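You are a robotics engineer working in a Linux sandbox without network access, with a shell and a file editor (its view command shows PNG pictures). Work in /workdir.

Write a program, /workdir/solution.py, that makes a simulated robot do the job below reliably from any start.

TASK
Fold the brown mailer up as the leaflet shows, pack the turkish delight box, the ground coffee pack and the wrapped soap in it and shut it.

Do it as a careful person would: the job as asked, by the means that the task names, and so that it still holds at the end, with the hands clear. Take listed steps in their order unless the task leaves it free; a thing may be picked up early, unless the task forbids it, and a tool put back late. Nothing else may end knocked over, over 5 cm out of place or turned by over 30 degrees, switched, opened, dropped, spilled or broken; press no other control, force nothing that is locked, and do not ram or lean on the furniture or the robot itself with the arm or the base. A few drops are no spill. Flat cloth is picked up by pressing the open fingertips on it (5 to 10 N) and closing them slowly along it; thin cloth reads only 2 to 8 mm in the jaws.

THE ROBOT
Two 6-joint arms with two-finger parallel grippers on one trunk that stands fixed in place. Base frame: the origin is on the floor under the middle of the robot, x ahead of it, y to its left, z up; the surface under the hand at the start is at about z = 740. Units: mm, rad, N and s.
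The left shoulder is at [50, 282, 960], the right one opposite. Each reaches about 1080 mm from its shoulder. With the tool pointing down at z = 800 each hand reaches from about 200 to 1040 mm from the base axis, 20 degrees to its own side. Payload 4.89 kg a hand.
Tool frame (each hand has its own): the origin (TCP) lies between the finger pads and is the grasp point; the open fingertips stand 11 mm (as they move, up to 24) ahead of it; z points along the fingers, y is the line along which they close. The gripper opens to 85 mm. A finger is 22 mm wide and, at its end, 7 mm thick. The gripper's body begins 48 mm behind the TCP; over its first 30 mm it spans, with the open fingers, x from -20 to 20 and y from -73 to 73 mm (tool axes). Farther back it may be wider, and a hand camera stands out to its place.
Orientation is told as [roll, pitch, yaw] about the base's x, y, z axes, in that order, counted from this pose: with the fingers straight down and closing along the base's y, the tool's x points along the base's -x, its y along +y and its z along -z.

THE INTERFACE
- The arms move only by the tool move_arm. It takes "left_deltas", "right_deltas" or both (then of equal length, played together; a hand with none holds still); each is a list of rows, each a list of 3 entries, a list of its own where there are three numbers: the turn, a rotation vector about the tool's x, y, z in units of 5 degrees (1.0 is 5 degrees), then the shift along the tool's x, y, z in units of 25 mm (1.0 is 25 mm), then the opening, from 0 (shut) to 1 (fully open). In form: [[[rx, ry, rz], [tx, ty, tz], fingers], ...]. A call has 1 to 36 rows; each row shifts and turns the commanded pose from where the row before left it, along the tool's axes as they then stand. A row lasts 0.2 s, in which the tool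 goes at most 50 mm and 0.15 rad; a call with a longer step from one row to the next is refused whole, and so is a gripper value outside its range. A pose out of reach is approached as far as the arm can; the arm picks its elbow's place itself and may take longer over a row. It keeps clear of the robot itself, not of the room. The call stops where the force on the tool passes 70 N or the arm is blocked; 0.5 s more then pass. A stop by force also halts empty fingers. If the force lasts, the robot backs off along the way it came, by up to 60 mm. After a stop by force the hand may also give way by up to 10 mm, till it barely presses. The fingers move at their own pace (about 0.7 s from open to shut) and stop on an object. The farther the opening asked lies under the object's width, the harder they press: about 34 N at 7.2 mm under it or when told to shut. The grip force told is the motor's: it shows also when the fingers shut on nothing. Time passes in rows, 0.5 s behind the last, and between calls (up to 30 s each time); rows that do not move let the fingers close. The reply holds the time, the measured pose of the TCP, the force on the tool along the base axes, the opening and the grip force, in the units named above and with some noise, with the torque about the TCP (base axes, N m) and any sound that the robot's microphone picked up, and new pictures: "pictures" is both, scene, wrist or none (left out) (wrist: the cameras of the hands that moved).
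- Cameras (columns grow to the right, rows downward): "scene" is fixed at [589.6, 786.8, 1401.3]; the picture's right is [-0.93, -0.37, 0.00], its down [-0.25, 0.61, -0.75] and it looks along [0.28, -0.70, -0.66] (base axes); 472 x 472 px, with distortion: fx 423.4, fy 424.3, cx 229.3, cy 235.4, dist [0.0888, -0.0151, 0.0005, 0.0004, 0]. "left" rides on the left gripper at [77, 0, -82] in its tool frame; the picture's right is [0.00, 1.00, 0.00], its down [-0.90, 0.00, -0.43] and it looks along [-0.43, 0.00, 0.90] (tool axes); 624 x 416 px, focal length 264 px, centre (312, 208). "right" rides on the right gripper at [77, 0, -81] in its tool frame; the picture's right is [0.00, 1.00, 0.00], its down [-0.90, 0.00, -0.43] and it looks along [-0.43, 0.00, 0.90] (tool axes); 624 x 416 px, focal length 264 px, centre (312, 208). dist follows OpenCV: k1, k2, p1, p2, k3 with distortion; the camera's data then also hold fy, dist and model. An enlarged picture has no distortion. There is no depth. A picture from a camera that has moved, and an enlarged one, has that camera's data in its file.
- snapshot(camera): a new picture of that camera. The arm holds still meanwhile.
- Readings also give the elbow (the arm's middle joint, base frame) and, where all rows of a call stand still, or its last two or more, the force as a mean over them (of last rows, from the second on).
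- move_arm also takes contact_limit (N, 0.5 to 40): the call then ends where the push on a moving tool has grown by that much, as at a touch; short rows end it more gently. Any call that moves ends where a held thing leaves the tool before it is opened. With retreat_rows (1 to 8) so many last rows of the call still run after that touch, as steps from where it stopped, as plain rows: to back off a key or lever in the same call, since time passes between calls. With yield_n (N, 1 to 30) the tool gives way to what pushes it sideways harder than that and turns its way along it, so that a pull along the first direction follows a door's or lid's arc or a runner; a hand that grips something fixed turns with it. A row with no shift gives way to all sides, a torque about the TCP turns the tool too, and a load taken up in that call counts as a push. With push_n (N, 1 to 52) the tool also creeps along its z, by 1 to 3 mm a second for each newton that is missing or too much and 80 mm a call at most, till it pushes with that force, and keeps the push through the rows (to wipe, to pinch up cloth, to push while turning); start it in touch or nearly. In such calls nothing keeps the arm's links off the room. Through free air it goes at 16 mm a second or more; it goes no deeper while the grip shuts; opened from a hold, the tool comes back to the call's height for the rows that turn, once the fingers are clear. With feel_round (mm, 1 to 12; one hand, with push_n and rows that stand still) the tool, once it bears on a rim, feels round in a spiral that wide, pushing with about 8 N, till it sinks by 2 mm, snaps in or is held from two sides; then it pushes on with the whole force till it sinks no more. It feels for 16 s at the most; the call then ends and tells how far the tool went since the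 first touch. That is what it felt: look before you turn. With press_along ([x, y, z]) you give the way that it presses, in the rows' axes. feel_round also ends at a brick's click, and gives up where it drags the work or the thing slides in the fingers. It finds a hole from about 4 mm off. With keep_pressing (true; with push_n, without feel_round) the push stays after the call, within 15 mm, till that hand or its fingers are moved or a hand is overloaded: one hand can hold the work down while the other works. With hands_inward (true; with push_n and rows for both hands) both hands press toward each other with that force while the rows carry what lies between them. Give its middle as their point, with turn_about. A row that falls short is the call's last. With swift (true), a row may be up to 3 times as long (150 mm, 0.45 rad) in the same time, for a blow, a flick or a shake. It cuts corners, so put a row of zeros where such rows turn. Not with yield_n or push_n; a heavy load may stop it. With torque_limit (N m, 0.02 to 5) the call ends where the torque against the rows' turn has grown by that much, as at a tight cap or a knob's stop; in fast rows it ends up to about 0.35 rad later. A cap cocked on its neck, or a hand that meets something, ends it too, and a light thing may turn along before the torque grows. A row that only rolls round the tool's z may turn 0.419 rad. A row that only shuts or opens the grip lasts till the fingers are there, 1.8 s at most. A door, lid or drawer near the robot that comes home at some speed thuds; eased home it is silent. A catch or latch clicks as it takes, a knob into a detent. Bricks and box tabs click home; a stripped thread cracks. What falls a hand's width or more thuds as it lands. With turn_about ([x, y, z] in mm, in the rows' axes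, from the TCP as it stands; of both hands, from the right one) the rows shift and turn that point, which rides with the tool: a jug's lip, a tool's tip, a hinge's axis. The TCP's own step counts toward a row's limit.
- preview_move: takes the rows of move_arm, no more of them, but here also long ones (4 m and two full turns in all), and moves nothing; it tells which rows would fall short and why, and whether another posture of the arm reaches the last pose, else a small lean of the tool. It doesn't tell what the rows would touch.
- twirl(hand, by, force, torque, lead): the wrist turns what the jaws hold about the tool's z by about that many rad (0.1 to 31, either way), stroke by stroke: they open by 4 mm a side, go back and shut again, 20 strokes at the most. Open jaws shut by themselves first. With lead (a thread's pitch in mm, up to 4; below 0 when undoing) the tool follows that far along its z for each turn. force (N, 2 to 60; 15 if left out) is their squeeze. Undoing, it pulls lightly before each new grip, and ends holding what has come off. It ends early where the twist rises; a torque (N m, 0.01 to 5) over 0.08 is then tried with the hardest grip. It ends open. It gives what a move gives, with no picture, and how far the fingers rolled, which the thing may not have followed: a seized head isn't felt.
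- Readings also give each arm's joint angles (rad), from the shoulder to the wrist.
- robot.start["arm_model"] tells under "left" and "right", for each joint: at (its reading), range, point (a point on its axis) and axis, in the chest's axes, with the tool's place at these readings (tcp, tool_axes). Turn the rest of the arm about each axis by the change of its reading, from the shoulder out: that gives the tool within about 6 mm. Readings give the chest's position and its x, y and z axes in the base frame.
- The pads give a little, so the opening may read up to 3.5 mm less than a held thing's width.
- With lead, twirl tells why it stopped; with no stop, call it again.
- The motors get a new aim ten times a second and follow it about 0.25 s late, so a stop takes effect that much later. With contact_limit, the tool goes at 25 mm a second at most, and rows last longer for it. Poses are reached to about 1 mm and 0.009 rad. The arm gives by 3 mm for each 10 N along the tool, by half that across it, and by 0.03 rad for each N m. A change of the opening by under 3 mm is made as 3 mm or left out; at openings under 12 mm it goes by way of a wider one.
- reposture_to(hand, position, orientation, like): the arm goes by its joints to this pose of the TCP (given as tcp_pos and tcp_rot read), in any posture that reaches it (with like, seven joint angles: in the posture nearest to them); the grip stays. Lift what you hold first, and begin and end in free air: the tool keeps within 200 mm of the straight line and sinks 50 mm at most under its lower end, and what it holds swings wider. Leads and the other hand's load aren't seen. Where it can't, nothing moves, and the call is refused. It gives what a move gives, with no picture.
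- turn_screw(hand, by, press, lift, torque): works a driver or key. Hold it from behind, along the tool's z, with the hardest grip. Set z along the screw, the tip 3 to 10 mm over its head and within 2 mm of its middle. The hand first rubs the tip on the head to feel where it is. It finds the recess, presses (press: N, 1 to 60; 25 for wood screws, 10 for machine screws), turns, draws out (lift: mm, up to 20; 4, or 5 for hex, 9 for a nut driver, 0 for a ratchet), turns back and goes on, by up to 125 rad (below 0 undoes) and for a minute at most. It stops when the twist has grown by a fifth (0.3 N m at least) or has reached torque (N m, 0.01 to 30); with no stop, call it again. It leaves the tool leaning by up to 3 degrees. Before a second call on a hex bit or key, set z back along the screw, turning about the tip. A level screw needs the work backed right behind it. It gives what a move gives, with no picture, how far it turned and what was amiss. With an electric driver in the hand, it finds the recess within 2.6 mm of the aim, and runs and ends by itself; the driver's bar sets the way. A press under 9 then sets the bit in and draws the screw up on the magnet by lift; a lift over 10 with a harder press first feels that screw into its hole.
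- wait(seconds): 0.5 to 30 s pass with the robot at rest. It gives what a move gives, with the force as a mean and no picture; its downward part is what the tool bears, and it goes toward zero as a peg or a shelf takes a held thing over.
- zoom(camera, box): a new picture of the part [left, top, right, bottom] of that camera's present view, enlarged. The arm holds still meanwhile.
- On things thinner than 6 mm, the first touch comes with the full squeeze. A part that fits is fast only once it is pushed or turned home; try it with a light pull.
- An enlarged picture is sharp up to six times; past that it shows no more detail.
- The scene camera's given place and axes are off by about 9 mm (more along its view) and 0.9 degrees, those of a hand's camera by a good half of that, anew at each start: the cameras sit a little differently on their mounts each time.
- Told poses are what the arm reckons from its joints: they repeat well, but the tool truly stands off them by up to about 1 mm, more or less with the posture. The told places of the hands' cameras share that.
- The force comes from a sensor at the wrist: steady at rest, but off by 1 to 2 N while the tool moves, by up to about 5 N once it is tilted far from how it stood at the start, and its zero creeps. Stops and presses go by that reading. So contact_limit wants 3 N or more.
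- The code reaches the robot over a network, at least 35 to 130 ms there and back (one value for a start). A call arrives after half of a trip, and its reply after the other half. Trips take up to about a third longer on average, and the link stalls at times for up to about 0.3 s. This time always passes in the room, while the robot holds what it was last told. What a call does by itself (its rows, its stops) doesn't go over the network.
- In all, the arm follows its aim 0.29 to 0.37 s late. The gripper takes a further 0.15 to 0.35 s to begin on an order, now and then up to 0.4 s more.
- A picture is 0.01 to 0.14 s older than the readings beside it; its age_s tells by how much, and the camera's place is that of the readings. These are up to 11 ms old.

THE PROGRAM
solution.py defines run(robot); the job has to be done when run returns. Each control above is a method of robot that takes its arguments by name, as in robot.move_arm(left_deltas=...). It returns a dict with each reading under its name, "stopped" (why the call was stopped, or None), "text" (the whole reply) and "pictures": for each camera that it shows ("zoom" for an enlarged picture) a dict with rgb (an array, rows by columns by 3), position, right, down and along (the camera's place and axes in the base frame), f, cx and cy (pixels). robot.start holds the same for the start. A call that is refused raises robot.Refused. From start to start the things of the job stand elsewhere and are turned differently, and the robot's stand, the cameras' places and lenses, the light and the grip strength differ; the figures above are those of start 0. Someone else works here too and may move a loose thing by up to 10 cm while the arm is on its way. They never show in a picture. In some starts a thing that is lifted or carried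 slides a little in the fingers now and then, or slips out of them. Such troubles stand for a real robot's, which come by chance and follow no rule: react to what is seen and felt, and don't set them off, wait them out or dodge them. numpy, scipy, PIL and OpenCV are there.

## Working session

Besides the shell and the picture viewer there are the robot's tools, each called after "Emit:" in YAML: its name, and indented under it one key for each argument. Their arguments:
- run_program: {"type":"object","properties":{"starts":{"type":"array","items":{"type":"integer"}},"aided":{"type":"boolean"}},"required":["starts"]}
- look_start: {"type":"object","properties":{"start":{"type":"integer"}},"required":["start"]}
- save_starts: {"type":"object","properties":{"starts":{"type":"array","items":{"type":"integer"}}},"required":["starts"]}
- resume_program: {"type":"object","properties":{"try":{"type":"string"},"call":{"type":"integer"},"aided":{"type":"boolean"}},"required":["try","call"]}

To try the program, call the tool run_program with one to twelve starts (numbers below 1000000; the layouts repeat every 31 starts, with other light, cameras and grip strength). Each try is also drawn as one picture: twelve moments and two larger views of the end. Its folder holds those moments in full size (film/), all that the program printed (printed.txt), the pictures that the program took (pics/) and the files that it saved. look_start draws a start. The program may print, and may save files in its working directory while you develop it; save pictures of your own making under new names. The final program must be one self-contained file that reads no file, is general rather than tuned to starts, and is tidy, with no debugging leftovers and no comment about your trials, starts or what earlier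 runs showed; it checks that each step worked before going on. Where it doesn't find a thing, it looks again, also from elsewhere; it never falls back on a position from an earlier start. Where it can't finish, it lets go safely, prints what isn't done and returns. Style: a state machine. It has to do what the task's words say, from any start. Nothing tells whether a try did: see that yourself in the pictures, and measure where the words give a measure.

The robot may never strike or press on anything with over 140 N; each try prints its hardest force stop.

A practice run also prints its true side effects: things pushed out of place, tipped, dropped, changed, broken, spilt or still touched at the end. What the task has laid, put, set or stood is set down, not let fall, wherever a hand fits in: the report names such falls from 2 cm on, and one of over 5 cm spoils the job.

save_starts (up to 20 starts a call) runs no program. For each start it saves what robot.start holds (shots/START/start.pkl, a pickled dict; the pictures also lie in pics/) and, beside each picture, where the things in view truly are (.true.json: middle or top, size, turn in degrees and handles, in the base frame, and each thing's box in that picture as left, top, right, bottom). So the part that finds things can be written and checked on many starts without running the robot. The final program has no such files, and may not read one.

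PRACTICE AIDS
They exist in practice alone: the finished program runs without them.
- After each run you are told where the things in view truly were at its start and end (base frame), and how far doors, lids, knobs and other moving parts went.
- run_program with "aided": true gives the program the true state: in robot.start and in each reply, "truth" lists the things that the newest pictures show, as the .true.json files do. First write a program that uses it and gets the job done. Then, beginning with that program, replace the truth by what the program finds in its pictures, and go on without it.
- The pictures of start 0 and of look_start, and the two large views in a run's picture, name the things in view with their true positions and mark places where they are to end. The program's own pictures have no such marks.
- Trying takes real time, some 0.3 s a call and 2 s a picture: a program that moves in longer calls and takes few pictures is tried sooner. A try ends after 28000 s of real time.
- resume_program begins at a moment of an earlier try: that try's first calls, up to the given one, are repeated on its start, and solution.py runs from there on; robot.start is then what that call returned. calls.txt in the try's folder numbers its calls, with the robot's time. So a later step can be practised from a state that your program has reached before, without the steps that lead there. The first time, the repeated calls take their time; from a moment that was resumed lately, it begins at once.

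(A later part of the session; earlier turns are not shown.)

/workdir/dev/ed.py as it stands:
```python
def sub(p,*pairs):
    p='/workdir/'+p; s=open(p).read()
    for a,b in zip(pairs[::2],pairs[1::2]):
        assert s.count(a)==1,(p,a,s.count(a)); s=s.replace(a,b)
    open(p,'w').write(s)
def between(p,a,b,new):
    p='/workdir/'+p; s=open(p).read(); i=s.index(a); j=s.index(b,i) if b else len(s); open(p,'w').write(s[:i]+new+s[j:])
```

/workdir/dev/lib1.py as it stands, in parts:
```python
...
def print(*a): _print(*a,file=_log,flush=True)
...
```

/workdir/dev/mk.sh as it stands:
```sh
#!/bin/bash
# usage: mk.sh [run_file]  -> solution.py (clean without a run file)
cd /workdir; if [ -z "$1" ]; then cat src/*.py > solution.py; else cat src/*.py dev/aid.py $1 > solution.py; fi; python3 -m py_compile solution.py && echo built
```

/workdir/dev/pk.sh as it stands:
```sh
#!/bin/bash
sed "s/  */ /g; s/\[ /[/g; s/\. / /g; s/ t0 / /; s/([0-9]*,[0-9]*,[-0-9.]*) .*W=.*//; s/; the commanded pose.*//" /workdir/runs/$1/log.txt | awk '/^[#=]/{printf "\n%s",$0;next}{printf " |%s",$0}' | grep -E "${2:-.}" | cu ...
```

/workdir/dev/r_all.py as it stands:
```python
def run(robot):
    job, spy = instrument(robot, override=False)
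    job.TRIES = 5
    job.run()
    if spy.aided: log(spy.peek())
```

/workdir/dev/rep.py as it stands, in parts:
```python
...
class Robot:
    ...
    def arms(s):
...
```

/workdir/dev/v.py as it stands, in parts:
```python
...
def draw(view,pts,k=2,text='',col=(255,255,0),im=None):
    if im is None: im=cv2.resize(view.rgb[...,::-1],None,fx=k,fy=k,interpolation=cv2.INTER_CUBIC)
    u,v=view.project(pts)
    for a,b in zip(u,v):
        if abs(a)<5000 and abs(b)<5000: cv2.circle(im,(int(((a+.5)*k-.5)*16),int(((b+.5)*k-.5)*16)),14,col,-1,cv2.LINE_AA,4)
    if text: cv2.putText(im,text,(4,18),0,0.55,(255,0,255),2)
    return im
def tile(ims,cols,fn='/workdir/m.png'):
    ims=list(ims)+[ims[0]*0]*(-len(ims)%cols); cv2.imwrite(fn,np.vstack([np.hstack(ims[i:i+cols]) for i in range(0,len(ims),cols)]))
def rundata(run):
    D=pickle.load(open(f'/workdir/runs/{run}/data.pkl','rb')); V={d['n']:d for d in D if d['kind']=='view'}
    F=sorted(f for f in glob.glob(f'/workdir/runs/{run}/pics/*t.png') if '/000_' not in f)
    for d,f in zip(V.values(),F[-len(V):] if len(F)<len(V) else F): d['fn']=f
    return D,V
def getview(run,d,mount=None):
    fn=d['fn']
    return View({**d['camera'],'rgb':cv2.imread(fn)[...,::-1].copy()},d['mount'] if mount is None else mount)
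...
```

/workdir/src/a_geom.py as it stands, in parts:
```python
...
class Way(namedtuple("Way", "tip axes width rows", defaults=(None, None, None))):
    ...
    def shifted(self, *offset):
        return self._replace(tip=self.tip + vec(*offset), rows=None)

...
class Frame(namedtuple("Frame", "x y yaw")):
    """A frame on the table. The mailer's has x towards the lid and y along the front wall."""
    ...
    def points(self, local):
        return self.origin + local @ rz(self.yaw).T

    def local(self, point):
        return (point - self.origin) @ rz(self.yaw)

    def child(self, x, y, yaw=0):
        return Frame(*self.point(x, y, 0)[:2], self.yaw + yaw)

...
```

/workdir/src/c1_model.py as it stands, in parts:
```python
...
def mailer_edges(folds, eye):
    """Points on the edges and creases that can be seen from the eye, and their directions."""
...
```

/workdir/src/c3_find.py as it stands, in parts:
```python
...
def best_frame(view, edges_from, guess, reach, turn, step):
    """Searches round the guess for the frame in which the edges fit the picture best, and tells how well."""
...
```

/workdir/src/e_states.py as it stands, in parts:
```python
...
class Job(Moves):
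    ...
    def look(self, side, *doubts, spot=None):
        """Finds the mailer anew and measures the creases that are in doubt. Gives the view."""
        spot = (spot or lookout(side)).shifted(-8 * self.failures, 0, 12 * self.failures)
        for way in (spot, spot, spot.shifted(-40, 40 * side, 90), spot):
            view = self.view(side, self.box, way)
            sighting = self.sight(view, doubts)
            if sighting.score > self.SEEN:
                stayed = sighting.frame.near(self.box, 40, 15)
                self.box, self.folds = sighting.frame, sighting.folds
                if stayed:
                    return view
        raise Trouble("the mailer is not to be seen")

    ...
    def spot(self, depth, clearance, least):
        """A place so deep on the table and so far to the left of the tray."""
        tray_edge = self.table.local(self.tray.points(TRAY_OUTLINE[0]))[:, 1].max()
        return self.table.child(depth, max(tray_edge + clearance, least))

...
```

```bash
cd /workdir; W=260 dev/pk.sh 035_start65 'lock_side|seat_side|^==' ; echo; W=260 dev/pk.sh 035_start64 'lock_side|seat_side'
```

```text
== survey at call 0 t0
== raise_back at call 16 t0
== stand_back at call 36 t0
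== stand_front at call 46 t0
== fold_ears at call 63 t144
== fold_ears at call 81 t0
== roll_sides at call 100 t0
#106 t239 lock_side r:[1.2 -85.8 26.5] e[1.2 -1.1 0.5] F[0.7 -3.3 1.3] w30.8
#107 t241 lock_side r:[0.6 -89.6 27.2] e[0.6 0.3 1.9] F[1.2 -1.2 4 ] w20.9
#108 t243 lock_side r:[0.5 -94.3 28.1] e[0.5 0.8 2.3] F[0.3 1.5 3.9] w10.4
#109 t244 seat_side r:[38.4 -95.1 28.6] e[0.4 -0.1 -0.4] F[0.6 -0 -0.5] w14.0
#110 t246 seat_side r:[38.4 -95.2 28.7] e[0.4 -0.2 -0.3] F[0.3 1 -0.5] w9.2 | TEXT heard: click, click | stopped in row 17 (right hand): the force on the tool changed by as much as was asked
#111 t251 seat_side r:[39.3 -95.1 24.3] e[0 0 0.] F[1.6 0.3 1.7] w9.7
#112 t253 seat_side r:[-19.2 -185.2 139.3] e[1.5 -0.2 0 ] F[1.2 -0.3 0.1] w30.4
== roll_sides at call 112 t253
#127 t292 lock_side l:[1.2 85.6 26.9] e[1.2 0.9 0.9] F[-0.9 3 1.5] w30.4
#128 t293 lock_side l:[1.2 89 27.5] e[1.2 -0.9 2.2] F[-0.5 -1 5.2] w20.0
#129 t295 lock_side l:[0.5 93.4 28.2] e[0.5 -1.7 2.4] F[-0 -3.7 5.9] w13.2
#130 t297 seat_side l:[38.3 94.6 29.5] e[0.3 -0.4 0.5] F[-2.3 -0.4 -0.7] w14.8
#131 t299 seat_side l:[38.1 95 30 ] e[0.1 0 1 ] F[-0.2 0.9 -0.8] w9.2 | TEXT heard: click, click | stopped in row 16 (left hand): the force on the tool changed by as much as was asked
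#132 t303 seat_side l:[39 95.2 23.7] e[0 0 0.] F[0.8 2.7 2.6] w9.7
#133 t307 seat_side l:[-19.7 185.2 138.5] e[1.3 -0 -0.2] F[-1 2.2 -1 ] w30.4
== pack at call 133 t307
== pack at call 154 t0
== pack at call 172 t0
== crease_tuck at call 190 t0
== shut at call 202 t0


#107 t243 lock_side r:[0.7 -85.6 26.1] e[0.7 -0.9 0.1] F[-1.3 -2.2 1.9] w30.7
#108 t246 lock_side r:[-0.8 -89.3 25.3] e[-0.8 0.6 -0 ] F[-0.5 3.7 0.4] w22.7
#109 t247 lock_side r:[-0.5 -94.2 26.2] e[-0.5 0.8 0.4] F[-1.7 5.3 1.6] w11.5
#110 t250 seat_side r:[38.4 -95.7 28.3] e[0.4 -0.7 -0.7] F[-3.7 2 -1.4] w15.4
#111 t252 seat_side r:[38.1 -95 28.6] e[0.1 -0 -0.4] F[-3.2 3.8 -1.1] w9.6 | TEXT heard: click, click
#112 t256 seat_side r:[38.5 -95.1 23.2] e[0.5 -0.1 23.2] F[-5.3 -0.2 35.9] w9.6
#113 t258 seat_side r:[-22.3 -185 114.4] e[-0.3 0 -0.6] F[-2.9 2.2 -0.8] w30.4
#129 t295 lock_side l:[0.6 85.7 27.2] e[0.6 1 1.2] F[1 3.1 2.9] w31.7
#130 t297 lock_side l:[0.6 90.1 28.1] e[0.6 0.2 2.8] F[-0 2.6 5.1] w18.2
#131 t298 lock_side l:[-0.2 94.2 26.4] e[-0.2 -0.8 0.6] F[-1.4 -3.2 3.1] w13.1 | TEXT heard: click, click
#132 t301 seat_side l:[37.7 94.9 28.9] e[-0.3 -0.1 -0.1] F[-0 -0.4 1 ] w14.7
#133 t303 seat_side l:[37.5 94.8 28.9] e[-0.5 -0.2 -0.1] F[-0.2 0.2 1.6] w9.6 | TEXT stopped in row 16 (left hand): the force on the tool changed by as much as was asked
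#134 t307 seat_side l:[38.1 95.1 23.3] e[0 0 0.] F[1.4 0.1 3.5] w9.6
#135 t309 seat_side l:[-21.5 184.5 138.2] e[0.4 -0.6 -0.1] F[0.2 -0 1 ] w30.1
```

View /workdir/runs/035_start65/film.png

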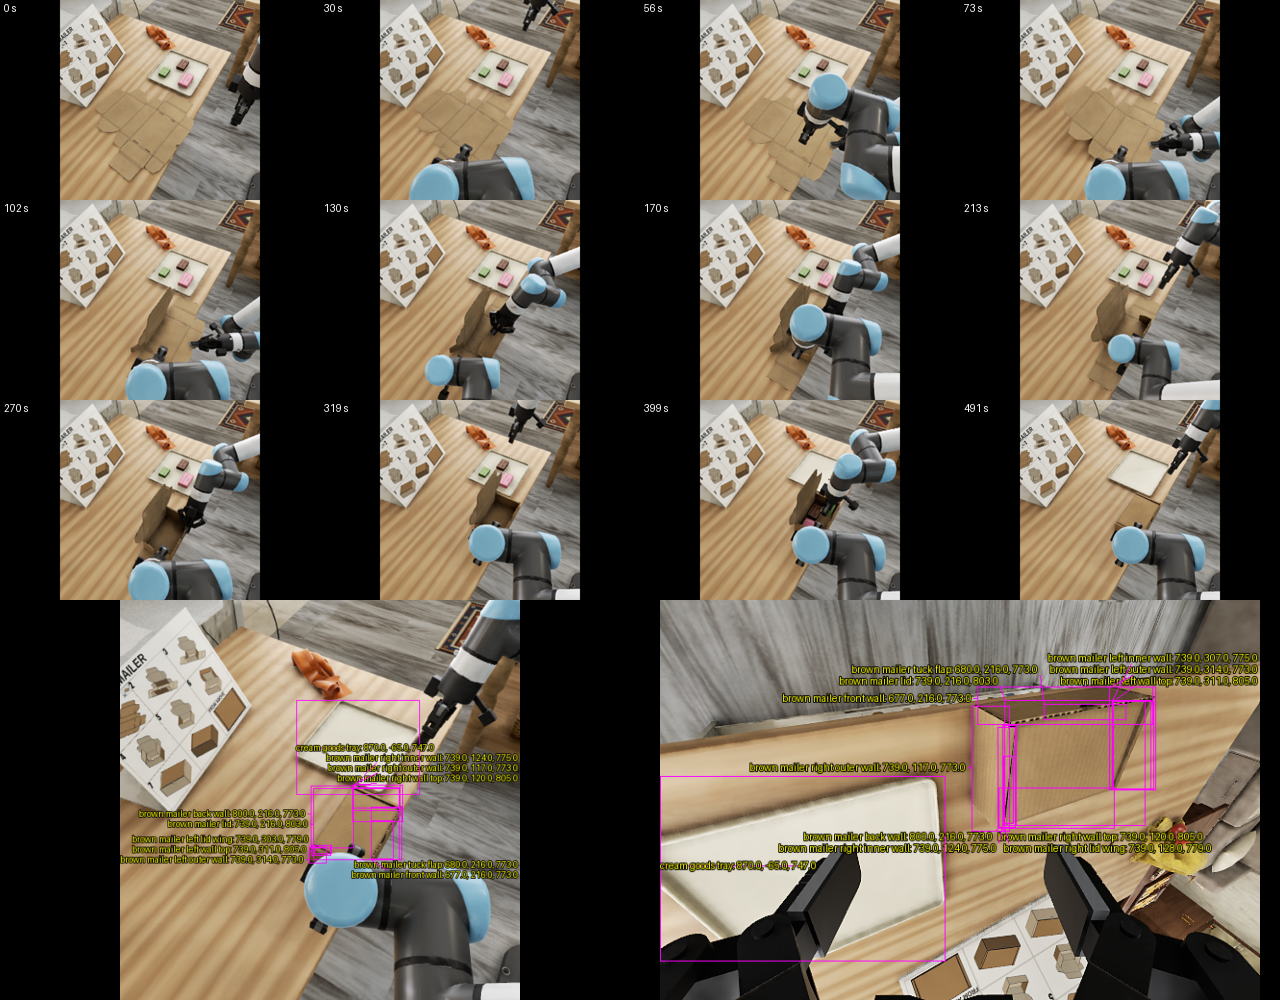

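```bash
cd /workdir; grep -E "SEE|^==|GOOD" runs/035_start65/log.txt | cut -c1-130; for s in 64 37 38 39 40 41 42; do grep -E "SEE" runs/035_start$s/log.txt | awk '{for(i=1;i<=NF;i++) if($i=="score" && $(i+1)<0.112) print}' | cut -c1-120; echo; done
```

```text
== survey at call 0 t0
  SEE #3 left (795.9,317.1,-7.0) score 0.151 5.5s
== raise_back at call 16 t0
  SEE #19 left (801.9,314.4,-7.3) score 0.143 0.2s
  SEE #23 left (736.3,310.7,-0.4) score 0.149 0.2s
  SEE #29 left (736.4,310.4,-0.4) score 0.143 0.2s
  SEE #36 left (738.4,312.0,-0.3) score 0.145 0.3s BW=28
== stand_back at call 36 t0
  SEE #46 left (738.1,311.4,-0.3) score 0.126 0.3s BW=94
== stand_front at call 46 t0
  SEE #62 left (743.3,311.7,1.3) score 0.135 0.6s FW=91 BW=92
== fold_ears at call 63 t144
  SEE #65 right (744.1,311.9,1.5) score 0.143 0.2s
  SEE #70 left (744.3,312.2,1.3) score 0.077 0.2s
  SEE #70 left (744.3,312.2,1.3) score 0.077 2.3s
  SEE #81 left (739.5,310.1,0.1) score 0.127 1.0s BW=82 LFE=84 LBE=82
== fold_ears at call 81 t0
  SEE #85 left (739.2,310.0,-0.4) score 0.131 0.2s
  SEE #90 right (739.0,309.2,0.2) score 0.121 0.2s
  SEE #100 right (737.4,308.8,0.5) score 0.144 0.9s BW=80 RFE=86 RBE=81
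== roll_sides at call 100 t0
== roll_sides at call 112 t253
  SEE #116 right (739.6,308.6,-0.3) score 0.118 0.2s
  SEE #121 left (739.4,310.0,-0.8) score 0.100 0.2s
  SEE #121 left (739.4,310.0,-0.8) score 0.100 1.4s
== pack at call 133 t307
  GOOD #139 turkish delight box (809.8,-19.8,90.0) score 0.221
  GOOD #139 ground coffee pack (875.9,-115.0,-0.3) score 0.247
  GOOD #139 wrapped soap (934.0,-14.7,-0.2) score 0.226
  GOOD #141 turkish delight box (810.1,-18.7,89.9) score 0.206
  GOOD #144 turkish delight box (810.3,-18.2,90.2) score 0.169
  SEE #149 left (740.0,215.1,0.3) score 0.140 0.2s
  SEE #154 right (740.8,214.5,0.9) score 0.144 0.2s
  GOOD #154 turkish delight box (745.1,263.2,0.4) score 0.177
== pack at call 154 t0
  GOOD #157 ground coffee pack (876.1,-114.7,-0.5) score 0.242
  GOOD #157 wrapped soap (934.4,-14.9,0.2) score 0.228
  GOOD #159 ground coffee pack (876.5,-114.9,-0.3) score 0.217
  GOOD #162 ground coffee pack (876.7,-115.0,0.1) score 0.169
  SEE #167 left (740.9,215.2,-0.3) score 0.133 0.3s
  SEE #172 right (740.5,214.6,0.8) score 0.144 0.2s
  GOOD #172 ground coffee pack (768.1,185.2,-0.7) score 0.151
== pack at call 172 t0
  GOOD #175 wrapped soap (934.6,-14.7,-0.3) score 0.226
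  GOOD #177 wrapped soap (936.3,-14.8,0.0) score 0.239
  GOOD #180 wrapped soap (936.7,-14.9,-0.2) score 0.163
  SEE #185 left (741.0,215.0,-0.2) score 0.139 0.2s
  SEE #190 right (740.6,214.7,0.8) score 0.147 0.2s
  GOOD #190 wrapped soap (718.2,188.4,-0.1) score 0.151
== crease_tuck at call 190 t0
  SEE #193 right (740.7,214.5,0.8) score 0.146 0.5s LID=0 RLW=-1
  SEE #202 left (740.4,216.2,0.1) score 0.140 0.6s TF=57
== shut at call 202 t0
  SEE #204 left (740.6,215.1,-0.3) score 0.120 0.5s LID=-2 LLW=0
  SEE #224 left (737.6,216.2,-0.1) score 0.151 0.7s LID=92 TF=84
  SEE #71 left (745.5,314.8,4.5) score 0.100 0.2s
  SEE #71 left (745.5,314.8,4.5) score 0.100 2.2s

  SEE #71 left (645.8,236.7,2.1) score 0.095 0.2s
  SEE #71 left (645.8,236.7,2.1) score 0.095 2.2s

  SEE #71 left (643.6,236.4,0.8) score 0.101 0.2s
  SEE #71 left (643.6,236.4,0.8) score 0.101 2.0s
  SEE #125 left (640.6,234.9,-1.9) score 0.104 0.2s
  SEE #125 left (640.6,234.9,-1.9) score 0.104 1.3s


  SEE #95 right (689.3,233.8,-0.2) score 0.110 0.2s

  SEE #71 left (696.8,235.4,2.1) score 0.099 0.2s
  SEE #71 left (696.8,235.4,2.1) score 0.099 2.2s
```

```bash
cd /workdir; cat src/c2_view.py src/c3_find.py; cat dev/v.py
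```

```text
# ---------------------------------------------------------------- pictures

class View:
    """A hand camera's picture, with a map of its edges for each of several directions."""

    DIRECTIONS = 12
    FINE, MEDIUM, COARSE = (1.3, 5), (2.2, 7), (3.5, 11)

    def __init__(self, picture, mount=np.zeros(6)):
        self.picture, self.rgb = picture, picture["rgb"]
        self.remount(mount)
        light = cv2.GaussianBlur(np.log(self.rgb.astype(np.float32) + 10), (0, 0), 1.0)
        x, y, xx, xy, yy = (cv2.Sobel(light, cv2.CV_32F, *order, scale=scale) for order, scale in (
            ((1, 0), 1 / 8), ((0, 1), 1 / 8), ((2, 0), 1 / 2), ((1, 1), 1 / 2), ((0, 2), 1 / 2)))
        energy = []
        for angle in np.arange(self.DIRECTIONS) * 180 / self.DIRECTIONS:
            u, v = float(-sin(angle)), float(cos(angle))
            energy.append(((u * x + v * y) ** 2 + (u * u * xx + 2 * u * v * xy + v * v * yy) ** 2).mean(2))
        energy = np.array(energy)
        self.slopes = energy / (energy + 3 * np.roll(energy, self.DIRECTIONS // 2, 0) + 0.025 ** 2)
        self.maps = {}

    def remount(self, mount):
        """Corrects the told place by the camera's offset on its mount: a shift in mm and a turn in mrad."""
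        told = np.array([self.picture[name] for name in ("right", "down", "along")], float)
        self.eye = vec(*self.picture["position"]) + mount[:3] @ told
        self.axes = cv2.Rodrigues(mount[3:] / 1000)[0] @ told

    def project(self, points):
        seen = (points - self.eye) @ self.axes.T
        scale = self.picture["f"] / np.maximum(seen[..., 2], 1)
        return self.picture["cx"] + scale * seen[..., 0], self.picture["cy"] + scale * seen[..., 1]

    def ground(self, column, row, height):
        """The point at this height over the table that a pixel shows."""
        ray = vec(column - self.picture["cx"], row - self.picture["cy"], self.picture["f"]) @ self.axes
        return self.eye + ray * (TABLE + height - self.eye[2]) / min(ray[2], -1e-3)

    def sample(self, image, points):
        column, row = self.project(points)
        return ndimage.map_coordinates(image, [row, column], order=1, cval=np.nan)

    def thinned(self, points):
        """Weights that keep edges which fall together in the picture from counting many times over."""
        pixels = np.column_stack(self.project(points))
        gaps = cKDTree(pixels).query(pixels, 12)[0]
        return np.clip(1 - gaps / 9, 0, 1).sum(1) ** -0.6

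    def colours(self):
        """The logarithms of red and of blue over green."""
        light = np.log(cv2.GaussianBlur(self.rgb.astype(np.float32), (0, 0), 1.5) + 3)
        return light[..., ::2] - light[..., 1:2]

    def evidence(self, points, directions, blur=FINE):
        """How well the picture shows an edge of that direction at each point; about 0 where there is none."""
        if blur not in self.maps:
            maps = [cv2.GaussianBlur(slope, (0, 0), blur[0]) - cv2.GaussianBlur(slope, (0, 0), blur[1]) for slope in self.slopes]
            self.maps[blur] = np.array(maps + maps[:1])
        column, row = self.project(points)
        next_column, next_row = self.project(points + directions)
        angle = np.arctan2(next_row - row, next_column - column) % np.pi * self.DIRECTIONS / np.pi
        return ndimage.map_coordinates(self.maps[blur], [angle, row, column], order=int(points.ndim == 2))

# ---------------------------------------------------------------- finding things

Sighting = namedtuple("Sighting", "frame folds score")


def climb(score, start, scale):
    """The values near the start at which the score is highest."""
    start, scale = vec(*start), vec(*scale)
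    options = dict(xtol=0.03, ftol=1e-4)
    return start + scale * minimize(lambda step: -score(start + scale * step), np.zeros(len(start)), method="Powell", options=options).x


def shown(view, edges, frame, blur=View.FINE):
    points, directions = edges
    return view.evidence(frame.points(points), directions @ rz(frame.yaw).T, blur)


def best_frame(view, edges_from, guess, reach, turn, step):
    """Searches round the guess for the frame in which the edges fit the picture best, and tells how well."""
    edges = edges_from(guess.local(view.eye))
    points, directions = (part[::len(part) // 300 + 1] for part in edges)
    shifts = np.arange(-(reach // step), reach // step + 1) * step
    yaw_step = np.degrees(step / np.percentile(np.linalg.norm(points[:, :2], axis=1), 75))
    yaws = guess.yaw + np.arange(-(turn // yaw_step), turn // yaw_step + 1) * yaw_step
    origins = guess.origin + np.array([[(x, y, 0) for y in shifts] for x in shifts])
    scores = np.array([view.evidence(origins[:, :, None] + points @ rz(yaw).T, directions @ rz(yaw).T, View.COARSE).sum(2) for yaw in yaws])
    peaks = np.argwhere(scores == ndimage.maximum_filter(scores, 3))
    found = []
    for yaw, x, y in sorted(peaks, key=lambda peak: -scores[tuple(peak)])[:5]:
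        frame = Frame(*origins[x, y, :2], yaws[yaw])
        edges = edges_from(frame.local(view.eye))
        for blur in (View.MEDIUM, View.FINE):
            frame = Frame(*climb(lambda values: shown(view, edges, Frame(*values), blur).sum(), frame, (1, 1, yaw_step / step)))
        found.append((shown(view, edges, frame).mean(), frame))
    return max(found)


def find_mailer(view, guess, folds, doubts, reach, turn):
    """The mailer's frame and the angles of its creases. Each doubt lists the ways in which some of them may stand."""
    def fit(frame, angles):
        return shown(view, mailer_edges({**folds, **angles}, frame.local(view.eye)), frame)

    def rough_fit(option):
        edges = mailer_edges({**folds, **angles, **option}, frame.local(view.eye))
        return shown(view, edges, frame, View.MEDIUM) @ view.thinned(frame.points(edges[0]))
    frame = best_frame(view, lambda eye: mailer_edges(folds, eye), guess, reach, turn, 6)[1]
    angles = {}
    for options in doubts:
        angles.update(max(options, key=rough_fit))
    values = climb(lambda trial: fit(Frame(*trial[:3]), dict(zip(angles, trial[3:]))).sum(),
                   (*frame, *angles.values()), (1, 1, 0.4, *np.ones(len(angles))))
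    frame, angles = Frame(*values[:3]), dict(zip(angles, values[3:]))
    return Sighting(frame, {**folds, **angles}, fit(frame, angles).mean())


def calibrate(views, settled, frame):
    """Finds how a camera sits on its mount from its views of the flat blank, helped by views of a known camera."""
    edges = {view: mailer_edges({}, frame.local(view.eye)) for view in views + settled}
    spread = vec(5, 5, 5, 8, 8, 8)

    def score(values, blur):
        for view in views:
            view.remount(values[3:])
        return sum(shown(view, edges[view], Frame(*values[:3]), blur).sum() for view in edges) - np.sum((values[3:] / spread) ** 2) / 4
    values = vec(*frame, *np.zeros(6))
    for blur in (View.COARSE, View.MEDIUM, View.FINE):
        values = climb(lambda trial: score(trial, blur), values, (1, 1, 0.3, 1, 1, 1, 3, 3, 3))
    score(values, View.FINE)
    frame = Frame(*values[:3])
    return values[3:], frame, min(shown(view, edges[view], frame).mean() for view in edges)


def white_balance(view, blank):
    """The colour that a white thing has in this camera, told from the colour of the blank's base."""
    spots = blank.points(np.array([(x, y, 3) for x in range(-45, 46, 10) for y in range(-80, 81, 10)]))
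    return vec(*(np.nanmedian(view.sample(colour, spots)) for colour in np.moveaxis(view.colours(), 2, 0))) - CARD_COLOUR


def find_table(views, white, blank):
    """A frame on the table's front edge, where the grey floor gives way to wood."""
    along = np.array([(0, y, 0) for y in np.arange(-450, 451, 6.0) + blank.y])
    woods = [(view, np.clip((view.colours() - white) @ (5, -5), -0.5, 0.5)) for view in views]

    def contrast(values, gap):
        line = Frame(values[0], 0, values[1])
        return sum(np.nansum(view.sample(wood, line.points(along + vec(gap, 0, 0))) - view.sample(wood, line.points(along - vec(gap, 0, 0))))
                   for view, wood in woods)
    lines = ((x, yaw) for x in np.arange(blank.x - 330, blank.x, 5) for yaw in np.arange(-9, 10, 1.5))
    line = max(lines, key=lambda values: contrast(values, 7) + contrast(values, 20))
    for gap in (4, 1.5):
        line = climb(lambda values: contrast(values, gap), line, (1, 0.2))
    return Frame(line[0], 0, line[1]) if contrast(line, 7) > 50 else None


def find_good(view, white, good, floor_at):
    """How well the good shows, and its frame, whose y lies along its span: a patch of its colour with the edges of its shape."""
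    colour = (view.colours() - white) @ (1, 1j) / np.exp(1j * np.radians(good.hue))
    like = ((np.abs(np.angle(colour, deg=True)) < 20) & (np.abs(colour) > 0.12)).astype(np.float32)
    count, _, stats, middles = cv2.connectedComponentsWithStats((cv2.blur(like, (7, 7)) > 0.5).astype(np.uint8))
    face = np.array([(x * good.depth, y * good.span, good.height) for x in np.linspace(-0.4, 0.4, 7) for y in np.linspace(-0.4, 0.4, 7)])
    around = along_outline(oblong(-good.depth / 2 - 16, good.depth / 2 + 16, -good.span / 2 - 16, good.span / 2 + 16), 5)[0] + vec(0, 0, 10)
    found = []
    for patch in range(1, count):
        middle = view.ground(*middles[patch], good.height)
        floor = floor_at(middle)
        area = stats[patch, cv2.CC_STAT_AREA] * (np.linalg.norm(middle - view.eye) / view.picture["f"]) ** 2
        if floor is not None and 0.2 < area / (good.depth * good.span) < 4:
            score, frame = best_frame(view, lambda eye: good_edges(good, floor, eye), Frame(*middle[:2], 20), 18, 90, 3)
            filled, spilt = (np.nan_to_num(view.sample(like, frame.points(spots + vec(0, 0, floor)))).mean() for spots in (face, around))
            found.append((score * (filled - spilt), frame))
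    return max(found, default=(0, None))


def find_tray(view, white, guess):
    """The tray's frame: a rim with wood outside it and none inside."""
    points, directions = TRAY_OUTLINE[0] + vec(0, 0, TRAY_RIM), TRAY_OUTLINE[1]
    score, frame = best_frame(view, lambda eye: (points, directions), guess, 150, 90, 8)
    wood = np.clip((view.colours() - white) @ (1, -1), -0.1, 0.5)
    inside, outside = (view.sample(wood, frame.points(points * scale)) for scale in (0.88, 1.12))
    return frame if score * np.mean(outside - inside > 0.05) > 0.06 else None
import sys,pickle,json,glob,time,numpy as np,cv2
np.set_printoptions(precision=1,suppress=True,linewidth=200)
for p in ['/workdir/src/a_geom.py','/workdir/src/b_arms.py']+sorted(glob.glob('/workdir/src/c*.py')): exec(compile(open(p).read(),p,'exec'),globals())
def truth(S):
    T={}
    for cam in ('scene','left','right'):
        for t in json.load(open(f'/workdir/shots/{S}/pics/000_{cam}.true.json'))['things']: T[t['name'].replace('brown mailer ','')]=t
    return T
def true_frame(T):
    t=T['brown mailer']; th=t['yaw']+90
    P=[(vec(*T[k]['centre'][:2]),vec(*l)) for k,l in (('left inner wall',(0,198.75)),('right inner wall',(0,-198.75)),('left outer wall',(0,129.8)),('right outer wall',(0,-129.8)),('left wall top',(0,164.7)),('right wall top',(0,-164.7)),('front wall',(-93,0)),('back wall',(93,0)),('lid',(184,0))) if k in T and abs(T[k]['now'])<1]
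    if len(P)>3:
        a=np.array([p[0] for p in P]); b=np.array([p[1] for p in P]); A=a-a.mean(0); B=b-b.mean(0)
        th=np.degrees(np.arctan2((B[:,0]*A[:,1]-B[:,1]*A[:,0]).sum(),(A*B).sum())); c=a.mean(0)-rz(th)[:2,:2]@b.mean(0); return Frame(c[0],c[1],th)
    return Frame(*t['centre'][:2],th)
def start(S): return pickle.load(open(f'/workdir/shots/{S}/start.pkl','rb'))
def loadpic(fn):
    d=json.load(open(fn[:-4]+'.json')); d=d.get('camera',d) if isinstance(d.get('camera'),dict) else d; d['rgb']=cv2.imread(fn)[...,::-1].copy(); return d
def draw(view,pts,k=2,text='',col=(255,255,0),im=None):
    if im is None: im=cv2.resize(view.rgb[...,::-1],None,fx=k,fy=k,interpolation=cv2.INTER_CUBIC)
    u,v=view.project(pts)
    for a,b in zip(u,v):
        if abs(a)<5000 and abs(b)<5000: cv2.circle(im,(int(((a+.5)*k-.5)*16),int(((b+.5)*k-.5)*16)),14,col,-1,cv2.LINE_AA,4)
    if text: cv2.putText(im,text,(4,18),0,0.55,(255,0,255),2)
    return im
def tile(ims,cols,fn='/workdir/m.png'):
    ims=list(ims)+[ims[0]*0]*(-len(ims)%cols); cv2.imwrite(fn,np.vstack([np.hstack(ims[i:i+cols]) for i in range(0,len(ims),cols)]))
def rundata(run):
    D=pickle.load(open(f'/workdir/runs/{run}/data.pkl','rb')); V={d['n']:d for d in D if d['kind']=='view'}
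    F=sorted(f for f in glob.glob(f'/workdir/runs/{run}/pics/*t.png') if '/000_' not in f)
    for d,f in zip(V.values(),F[-len(V):] if len(F)<len(V) else F): d['fn']=f
    return D,V
def getview(run,d,mount=None):
    fn=d['fn']
    return View({**d['camera'],'rgb':cv2.imread(fn)[...,::-1].copy()},d['mount'] if mount is None else mount)
def mounts(V): return {s:[d['mount'] for d in V.values() if d['side']==s][-1] for s in HAND}
TNAME = {'front': 'front wall', 'back': 'back wall', 'lid': 'lid', 'tuck': 'tuck flap', **{(a, s): f'{HAND[s]} {b}' for s in HAND for a, b in
         {'front ear': 'front ear', 'back ear': 'back ear', 'outer': 'outer wall', 'top': 'wall top', 'inner': 'inner wall', 'wing': 'lid wing'}.items()}}
def truefolds(d): return {k:(d['truth'][n]['now'] if n in d['fresh'] or k not in d['folds'] else d['folds'][k]) for k,n in TNAME.items() if n in d['truth']}
```

```bash
cd /workdir; cat > /tmp/a.py <<'E'
exec(open('/workdir/dev/v.py').read())
ims=[]
for run,n in (('035_start65',70),('035_start37',71),('035_start65',121),('035_start65',154)):
    D,V=rundata(run); d=V[n]; v=getview(run,d)
    m=[x for x in D if x['kind']=='mailer' and x['n']==n][0]; fr=Frame(*m['got'][0])
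    pts=fr.points(mailer_edges(m['got'][1],fr.local(v.eye))[0])
    ims.append(draw(v,pts,1,f"{run} {n} {m['got'][2]:.3f}"))
tile(ims,2)
E
python3 /tmp/a.py
```

```text
(no output)
```

View /workdir/m.png

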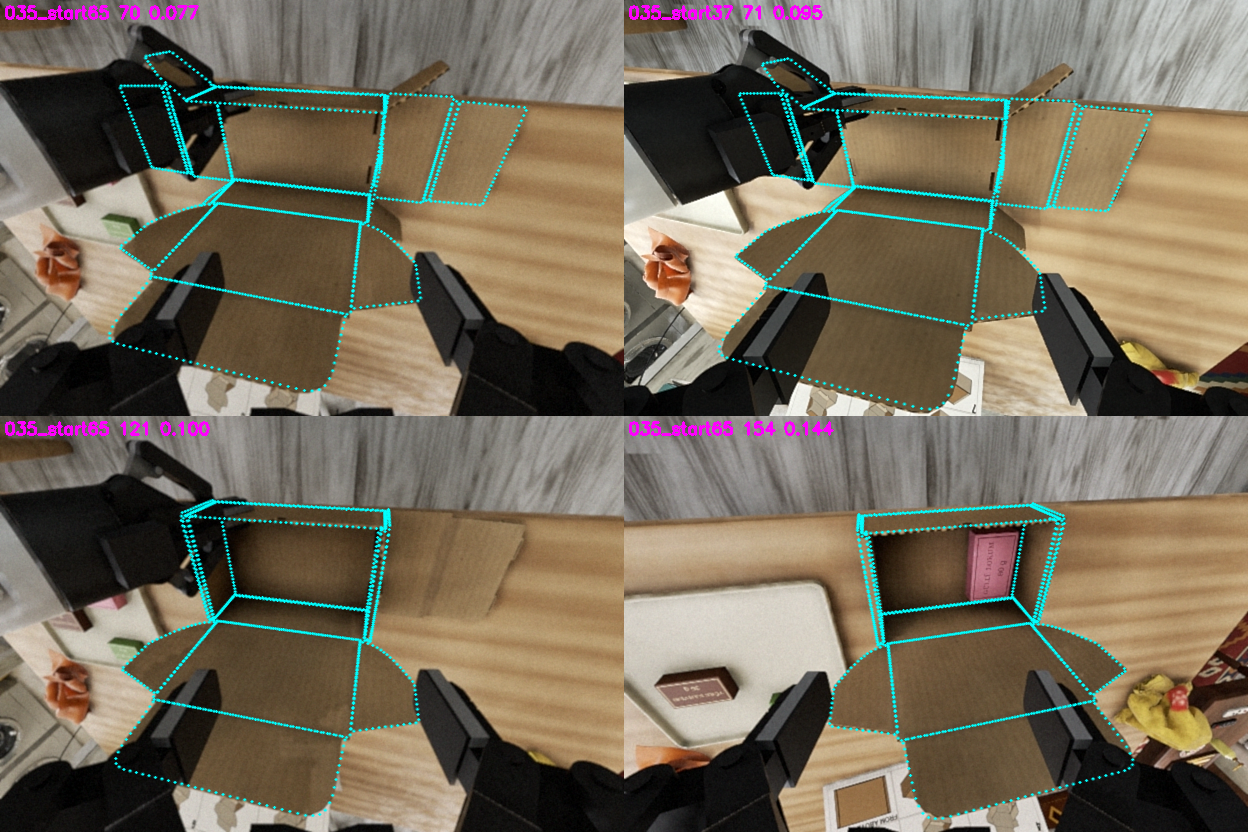

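```bash
cd /workdir; cat > /tmp/a.py <<'E'
exec(open('/workdir/dev/v.py').read())
# best wrong fit in the views where the other hand holds the mailer
for run in ('035_start65','035_start37','035_start38','035_start41','035_start64'):
    D,V=rundata(run)
    for m in [x for x in D if x['kind']=='mailer' and x['reach']==130]:
        d=V[m['n']]; v=getview(run,d); fr=Frame(*m['got'][0]); out=[]
        for dx,dy,dyaw in ((60,0,0),(-60,0,0),(0,60,0),(0,-60,0),(0,0,25),(0,0,-25),(50,50,15),(-50,50,-15)):
            out.append(best_frame(v,lambda e:mailer_edges(m['folds'],e),fr.child(dx,dy,dyaw),30,10,6)[0])
        print(run,m['n'],round(m['got'][2],3),np.round(out,3).tolist())
E
python3 /tmp/a.py
```

```text
035_start65 70 0.077 [0.024000000208616257, 0.02199999988079071, 0.03799999877810478, 0.03400000184774399, 0.023000000044703484, 0.01899999938905239, 0.014999999664723873, 0.017000000923871994]
035_start65 121 0.1 [0.10100000351667404, 0.01899999938905239, 0.04899999871850014, 0.04500000178813934, 0.032999999821186066, 0.02500000037252903, 0.017999999225139618, 0.017000000923871994]
035_start37 71 0.095 [0.03400000184774399, 0.02199999988079071, 0.041999999433755875, 0.04100000113248825, 0.024000000208616257, 0.02500000037252903, 0.019999999552965164, 0.01600000075995922]
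035_start38 71 0.101 [0.03400000184774399, 0.024000000208616257, 0.04399999976158142, 0.10100000351667404, 0.02199999988079071, 0.02500000037252903, 0.017999999225139618, 0.01600000075995922]
035_start38 125 0.104 [0.10499999672174454, 0.02199999988079071, 0.04800000041723251, 0.0430000014603138, 0.03400000184774399, 0.023000000044703484, 0.02199999988079071, 0.01899999938905239]
035_start41 71 0.099 [0.0430000014603138, 0.026000000536441803, 0.0430000014603138, 0.04600000008940697, 0.023000000044703484, 0.023000000044703484, 0.023000000044703484, 0.017999999225139618]
035_start64 71 0.1 [0.032999999821186066, 0.02800000086426735, 0.04800000041723251, 0.04100000113248825, 0.026000000536441803, 0.027000000700354576, 0.026000000536441803, 0.023000000044703484]
```

```bash
cd /workdir; cat > /tmp/a.py <<'E'
exec(open('/workdir/dev/ed.py').read())
sub('/workdir/src/e_states.py',
'''        for way in (spot, spot, spot.shifted(-40, 40 * side, 90), spot):
''','''        uncovered = 0.8 if -side in self.arms.held else 1
        for way in (spot, spot, spot.shifted(-40, 40 * side, 90), spot):
''','''            if sighting.score > self.SEEN:
                stayed''','''            if sighting.score > self.SEEN * uncovered:
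                stayed''')
E
python3 /tmp/a.py; grep -n -A14 "def look(" src/e_states.py; dev/mk.sh dev/r_all.py
```

```text
62:    def look(self, side, *doubts, spot=None):
63-        """Finds the mailer anew and measures the creases that are in doubt. Gives the view."""
64-        spot = (spot or lookout(side)).shifted(-8 * self.failures, 0, 12 * self.failures)
65-        for way in (spot, spot, spot.shifted(-40, 40 * side, 90), spot):
66-            view = self.view(side, self.box, way)
67-            sighting = self.sight(view, doubts)
68-            if sighting.score > self.SEEN:
69-                stayed = sighting.frame.near(self.box, 40, 15)
70-                self.box, self.folds = sighting.frame, sighting.folds
71-                if stayed:
72-                    return view
73-        raise Trouble("the mailer is not to be seen")
74-
75-    def check(self, name, least):
76-        if self.folds[name] < least:
built
Traceback (most recent call last):
  File "/tmp/a.py", line 2, in <module>
    sub('/workdir/src/e_states.py',
    ~~~^^^^^^^^^^^^^^^^^^^^^^^^^^^^
    '''        for way in (spot, spot, spot.shifted(-40, 40 * side, 90), spot):
    ^^^^^^^^^^^^^^^^^^^^^^^^^^^^^^^^^^^^^^^^^^^^^^^^^^^^^^^^^^^^^^^^^^^^^^^^^^^
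    ...<3 lines>...
                    stayed''','''            if sighting.score > self.SEEN * uncovered:
                    ^^^^^^^^^^^^^^^^^^^^^^^^^^^^^^^^^^^^^^^^^^^^^^^^^^^^^^^^^^^^^^^^^^^
                    stayed''')
                    ^^^^^^^^^^
  File "<string>", line 2, in sub
FileNotFoundError: [Errno 2] No such file or directory: '/workdir//workdir/src/e_states.py'
```

```bash
cd /workdir; sed -i "s#'/workdir/src/e_states.py'#'src/e_states.py'#" /tmp/a.py; python3 /tmp/a.py; grep -n -A14 "def look(" src/e_states.py; dev/mk.sh dev/r_all.py
```

```text
62:    def look(self, side, *doubts, spot=None):
63-        """Finds the mailer anew and measures the creases that are in doubt. Gives the view."""
64-        spot = (spot or lookout(side)).shifted(-8 * self.failures, 0, 12 * self.failures)
65-        uncovered = 0.8 if -side in self.arms.held else 1
66-        for way in (spot, spot, spot.shifted(-40, 40 * side, 90), spot):
67-            view = self.view(side, self.box, way)
68-            sighting = self.sight(view, doubts)
69-            if sighting.score > self.SEEN * uncovered:
70-                stayed = sighting.frame.near(self.box, 40, 15)
71-                self.box, self.folds = sighting.frame, sighting.folds
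72-                if stayed:
73-                    return view
74-        raise Trouble("the mailer is not to be seen")
75-
76-    def check(self, name, least):
built
```

Emit:
run_program:
  starts: [43,44,45,46,47,48,49,50,51,52]

```text
start 43: the program ran to its end; ended at 476 s after 225 calls; force stops 0; side effects: none; picture: runs/036_start43/film.png
truly, at the start (base frame, mm): brown mailer middle [792.0, 238.0, 741.0], turned -90.0 degrees; turkish delight box middle [710.0, -120.0, 755.0], turned -90.0 degrees; brown mailer inside top [796.0, 238.0, 743.0], turned -90.0 degrees; ground coffee pack middle [775.0, -215.0, 754.0], turned -90.0 degrees; wrapped soap middle [835.0, -115.0, 754.0], turned -90.0 degrees; brown mailer left front ear middle [701.0, 361.0, 741.0], turned to -0.0 degrees (shut 90.0, open 0.0); brown mailer left outer wall middle [793.0, 368.0, 741.0], turned to 0.0 degrees (shut 90.0, open 0.0); brown mailer left wall top middle [793.0, 403.0, 741.0], turned to 0.0 degrees (shut 90.0, open 0.0); brown mailer left inner wall middle [793.0, 437.0, 741.0], turned to 0.0 degrees (shut 90.0, open 0.0); brown mailer front wall middle [699.0, 238.0, 741.0], turned to 0.0 degrees (shut 90.0, open 0.0); brown mailer left back ear middle [884.0, 360.0, 741.0], turned to 0.0 degrees (shut 90.0, open 0.0); cream goods tray middle [770.0, -165.0, 747.0], turned -90.0 degrees; brown mailer back wall middle [885.0, 237.0, 741.0], turned to -0.0 degrees (shut 90.0, open 0.0); brown mailer right front ear middle [700.0, 116.0, 741.0], turned to -0.0 degrees (shut 90.0, open 0.0); brown mailer right outer wall middle [791.0, 108.0, 741.0], turned to 0.0 degrees (shut 90.0, open 0.0); brown mailer left lid wing middle [978.0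, 347.0, 741.0], turned to 0.0 degrees (shut 90.0, open 0.0)
truly, at the end (base frame, mm): brown mailer right wall top middle [690.0, 55.0, 805.0], turned to 87.3 degrees (shut 90.0, open 0.0); brown mailer left wall top middle [687.0, 245.0, 804.0], turned to 93.0 degrees (shut 90.0, open 0.0); brown mailer right outer wall middle [690.0, 52.0, 773.0], turned to 89.6 degrees (shut 90.0, open 0.0); brown mailer right lid wing middle [690.0, 63.0, 780.0], turned to 89.0 degrees (shut 90.0, open 0.0); brown mailer left outer wall middle [687.0, 249.0, 773.0], turned to 89.6 degrees (shut 90.0, open 0.0); brown mailer left lid wing middle [687.0, 238.0, 780.0], turned to 89.0 degrees (shut 90.0, open 0.0); brown mailer right inner wall middle [690.0, 59.0, 774.0], turned to 92.1 degrees (shut 90.0, open 0.0); brown mailer left inner wall middle [687.0, 242.0, 773.0], turned to 86.3 degrees (shut 90.0, open 0.0); brown mailer lid middle [689.0, 150.0, 804.0], turned to 89.7 degrees (shut 90.0, open 0.0); cream goods tray middle [770.0, -165.0, 747.0], turned -90.0 degrees; brown mailer tuck flap middle [629.0, 149.0, 775.0], turned to 90.0 degrees (shut 90.0, open 0.0); brown mailer front wall middle [627.0, 149.0, 773.0], turned to 89.1 degrees (shut 90.0, open 0.0); brown mailer back wall middle [749.0, 151.0, 773.0], turned to 91.2 degrees (shut 90.0, open 0.0)
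truly, parts that move: brown mailer left front ear turns from 90 (shut) to 0 (open) degrees: -0 at the start, -76.4 to 164 on the way, 89.5 at the end; brown mailer left outer wall turns from 90 (shut) to 0 (open) degrees: 0 at the start, -0.9 to 90.4 on the way, 89.6 at the end; brown mailer left wall top turns from 90 (shut) to 0 (open) degrees: 0 at the start, -0.8 to 99.5 on the way, 93 at the end; brown mailer left inner wall turns from 90 (shut) to 0 (open) degrees: 0 at the start, 0 to 110.2 on the way, 86.3 at the end; brown mailer front wall turns from 90 (shut) to 0 (open) degrees: 0 at the start, -1.1 to 162.3 on the way, 89.1 at the end; brown mailer left back ear turns from 90 (shut) to 0 (open) degrees: 0 at the start, -76.6 to 158.8 on the way, 89.6 at the end; brown mailer back wall turns from 90 (shut) to 0 (open) degrees: -0 at the start, -0.1 to 162.2 on the way, 91.2 at the end; brown mailer right front ear turns from 90 (shut) to 0 (open) degrees: -0 at the start, -76.4 to 162.3 on the way, 89.5 at the end
The mailer is folded, packed and shut.

start 44: the program ran to its end; ended at 499 s after 237 calls; force stops 0; side effects: none; picture: runs/036_start44/film.png
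truly, at the start (base frame, mm): brown mailer middle [710.0, 238.0, 741.0], turned -68.0 degrees; turkish delight box middle [710.0, -120.0, 755.0], turned -90.0 degrees; brown mailer inside top [713.0, 240.0, 743.0], turned -68.0 degrees; ground coffee pack middle [775.0, -215.0, 754.0], turned -90.0 degrees; wrapped soap middle [835.0, -115.0, 754.0], turned -90.0 degrees; brown mailer left outer wall middle [662.0, 359.0, 741.0], turned to 0.0 degrees (shut 90.0, open 0.0); brown mailer left wall top middle [649.0, 391.0, 741.0], turned to 0.0 degrees (shut 90.0, open 0.0); brown mailer left front ear middle [579.0, 318.0, 741.0], turned to -0.0 degrees (shut 90.0, open 0.0); brown mailer left inner wall middle [637.0, 423.0, 741.0], turned to 0.0 degrees (shut 90.0, open 0.0); brown mailer left back ear middle [750.0, 386.0, 741.0], turned to 0.0 degrees (shut 90.0, open 0.0); brown mailer front wall middle [623.0, 204.0, 741.0], turned to 0.0 degrees (shut 90.0, open 0.0); brown mailer back wall middle [796.0, 272.0, 741.0], turned to -0.0 degrees (shut 90.0, open 0.0); brown mailer left lid wing middle [842.0, 409.0, 741.0], turned to 0.0 degrees (shut 90.0, open 0.0); cream goods tray middle [770.0, -165.0, 747.0], turned -90.0 degrees; brown mailer lid middle [881.0, 306.0, 741.0], turned to -0.0 degrees (shut 90.0, open 0.0); brown mailer right front ear middle [669.0, 91.0, 741.0], turned to -0.0 degrees (shut 90.0, open 0.0)
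truly, at the end (base frame, mm): brown mailer right wall top middle [691.0, 54.0, 805.0], turned to 89.0 degrees (shut 90.0, open 0.0); brown mailer left wall top middle [687.0, 245.0, 805.0], turned to 86.5 degrees (shut 90.0, open 0.0); brown mailer right outer wall middle [691.0, 51.0, 773.0], turned to 89.6 degrees (shut 90.0, open 0.0); brown mailer left outer wall middle [687.0, 248.0, 773.0], turned to 89.6 degrees (shut 90.0, open 0.0); brown mailer right lid wing middle [691.0, 62.0, 779.0], turned to 89.0 degrees (shut 90.0, open 0.0); brown mailer left lid wing middle [688.0, 237.0, 779.0], turned to 89.0 degrees (shut 90.0, open 0.0); brown mailer right inner wall middle [691.0, 58.0, 774.0], turned to 90.4 degrees (shut 90.0, open 0.0); brown mailer left inner wall middle [687.0, 241.0, 774.0], turned to 92.9 degrees (shut 90.0, open 0.0); brown mailer lid middle [689.0, 150.0, 802.0], turned to 90.8 degrees (shut 90.0, open 0.0); cream goods tray middle [770.0, -165.0, 747.0], turned -90.0 degrees; brown mailer front wall middle [627.0, 148.0, 773.0], turned to 89.2 degrees (shut 90.0, open 0.0); brown mailer tuck flap middle [630.0, 148.0, 772.0], turned to 88.8 degrees (shut 90.0, open 0.0); brown mailer back wall middle [750.0, 151.0, 773.0], turned to 91.2 degrees (shut 90.0, open 0.0)
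truly, parts that move: brown mailer left outer wall turns from 90 (shut) to 0 (open) degrees: 0 at the start, -0.4 to 90.4 on the way, 89.6 at the end; brown mailer left wall top turns from 90 (shut) to 0 (open) degrees: 0 at the start, -0.8 to 99.3 on the way, 86.5 at the end; brown mailer left front ear turns from 90 (shut) to 0 (open) degrees: -0 at the start, -75.9 to 164.3 on the way, 89.5 at the end; brown mailer left inner wall turns from 90 (shut) to 0 (open) degrees: 0 at the start, 0 to 110.1 on the way, 92.9 at the end; brown mailer left back ear turns from 90 (shut) to 0 (open) degrees: 0 at the start, -75.2 to 157.8 on the way, 89.6 at the end; brown mailer front wall turns from 90 (shut) to 0 (open) degrees: 0 at the start, -1.1 to 162.2 on the way, 89.2 at the end; brown mailer back wall turns from 90 (shut) to 0 (open) degrees: -0 at the start, -0.2 to 161.9 on the way, 91.2 at the end; brown mailer left lid wing turns from 90 (shut) to 0 (open) degrees: 0 at the start, -0.9 to 95.9 on the way, 89 at the end
Trouble in packing the goods: the ground coffee pack is no longer where it was
The mailer is folded, packed and shut.

start 45: the program ran to its end; ended at 492 s after 231 calls; force stops 0; side effects: none; picture: runs/036_start45/film.png
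truly, at the start (base frame, mm): brown mailer middle [770.0, 300.0, 741.0], turned -91.0 degrees; turkish delight box middle [710.0, -120.0, 755.0], turned -90.0 degrees; brown mailer inside top [774.0, 300.0, 743.0], turned -91.0 degrees; ground coffee pack middle [775.0, -215.0, 754.0], turned -90.0 degrees; wrapped soap middle [835.0, -115.0, 754.0], turned -90.0 degrees; brown mailer front wall middle [677.0, 303.0, 741.0], turned to 0.0 degrees (shut 90.0, open 0.0); brown mailer right front ear middle [676.0, 180.0, 741.0], turned to -0.0 degrees (shut 90.0, open 0.0); cream goods tray middle [770.0, -165.0, 747.0], turned -90.0 degrees; brown mailer left front ear middle [681.0, 425.0, 741.0], turned to -0.0 degrees (shut 90.0, open 0.0); brown mailer right outer wall middle [767.0, 170.0, 741.0], turned to 0.0 degrees (shut 90.0, open 0.0); brown mailer left outer wall middle [773.0, 430.0, 741.0], turned to 0.0 degrees (shut 90.0, open 0.0); brown mailer right wall top middle [766.0, 135.0, 741.0], turned to 0.0 degrees (shut 90.0, open 0.0); brown mailer left wall top middle [774.0, 465.0, 741.0], turned to 0.0 degrees (shut 90.0, open 0.0); brown mailer right inner wall middle [765.0, 101.0, 741.0], turned to 0.0 degrees (shut 90.0, open 0.0); brown mailer left inner wall middle [775.0, 499.0, 741.0], turned to 0.0 degrees (shut 90.0, open 0.0); brown mailer back wall middle [863.0, 298.0, 741.0], turned to -0.0 degrees (shut 90.0, open 0.0)
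truly, at the end (base frame, mm): brown mailer right wall top middle [690.0, 53.0, 805.0], turned to 85.5 degrees (shut 90.0, open 0.0); brown mailer left wall top middle [689.0, 243.0, 805.0], turned to 89.0 degrees (shut 90.0, open 0.0); brown mailer right outer wall middle [690.0, 49.0, 773.0], turned to 89.6 degrees (shut 90.0, open 0.0); brown mailer right lid wing middle [690.0, 60.0, 779.0], turned to 89.0 degrees (shut 90.0, open 0.0); brown mailer left outer wall middle [689.0, 246.0, 773.0], turned to 89.6 degrees (shut 90.0, open 0.0); brown mailer right inner wall middle [690.0, 56.0, 774.0], turned to 93.9 degrees (shut 90.0, open 0.0); brown mailer left lid wing middle [689.0, 235.0, 779.0], turned to 89.0 degrees (shut 90.0, open 0.0); brown mailer left inner wall middle [689.0, 239.0, 774.0], turned to 90.4 degrees (shut 90.0, open 0.0); brown mailer lid middle [690.0, 148.0, 803.0], turned to 90.5 degrees (shut 90.0, open 0.0); cream goods tray middle [770.0, -165.0, 747.0], turned -90.0 degrees; brown mailer tuck flap middle [631.0, 147.0, 773.0], turned to 89.1 degrees (shut 90.0, open 0.0); brown mailer front wall middle [628.0, 147.0, 773.0], turned to 89.1 degrees (shut 90.0, open 0.0); brown mailer back wall middle [750.0, 148.0, 773.0], turned to 91.2 degrees (shut 90.0, open 0.0)
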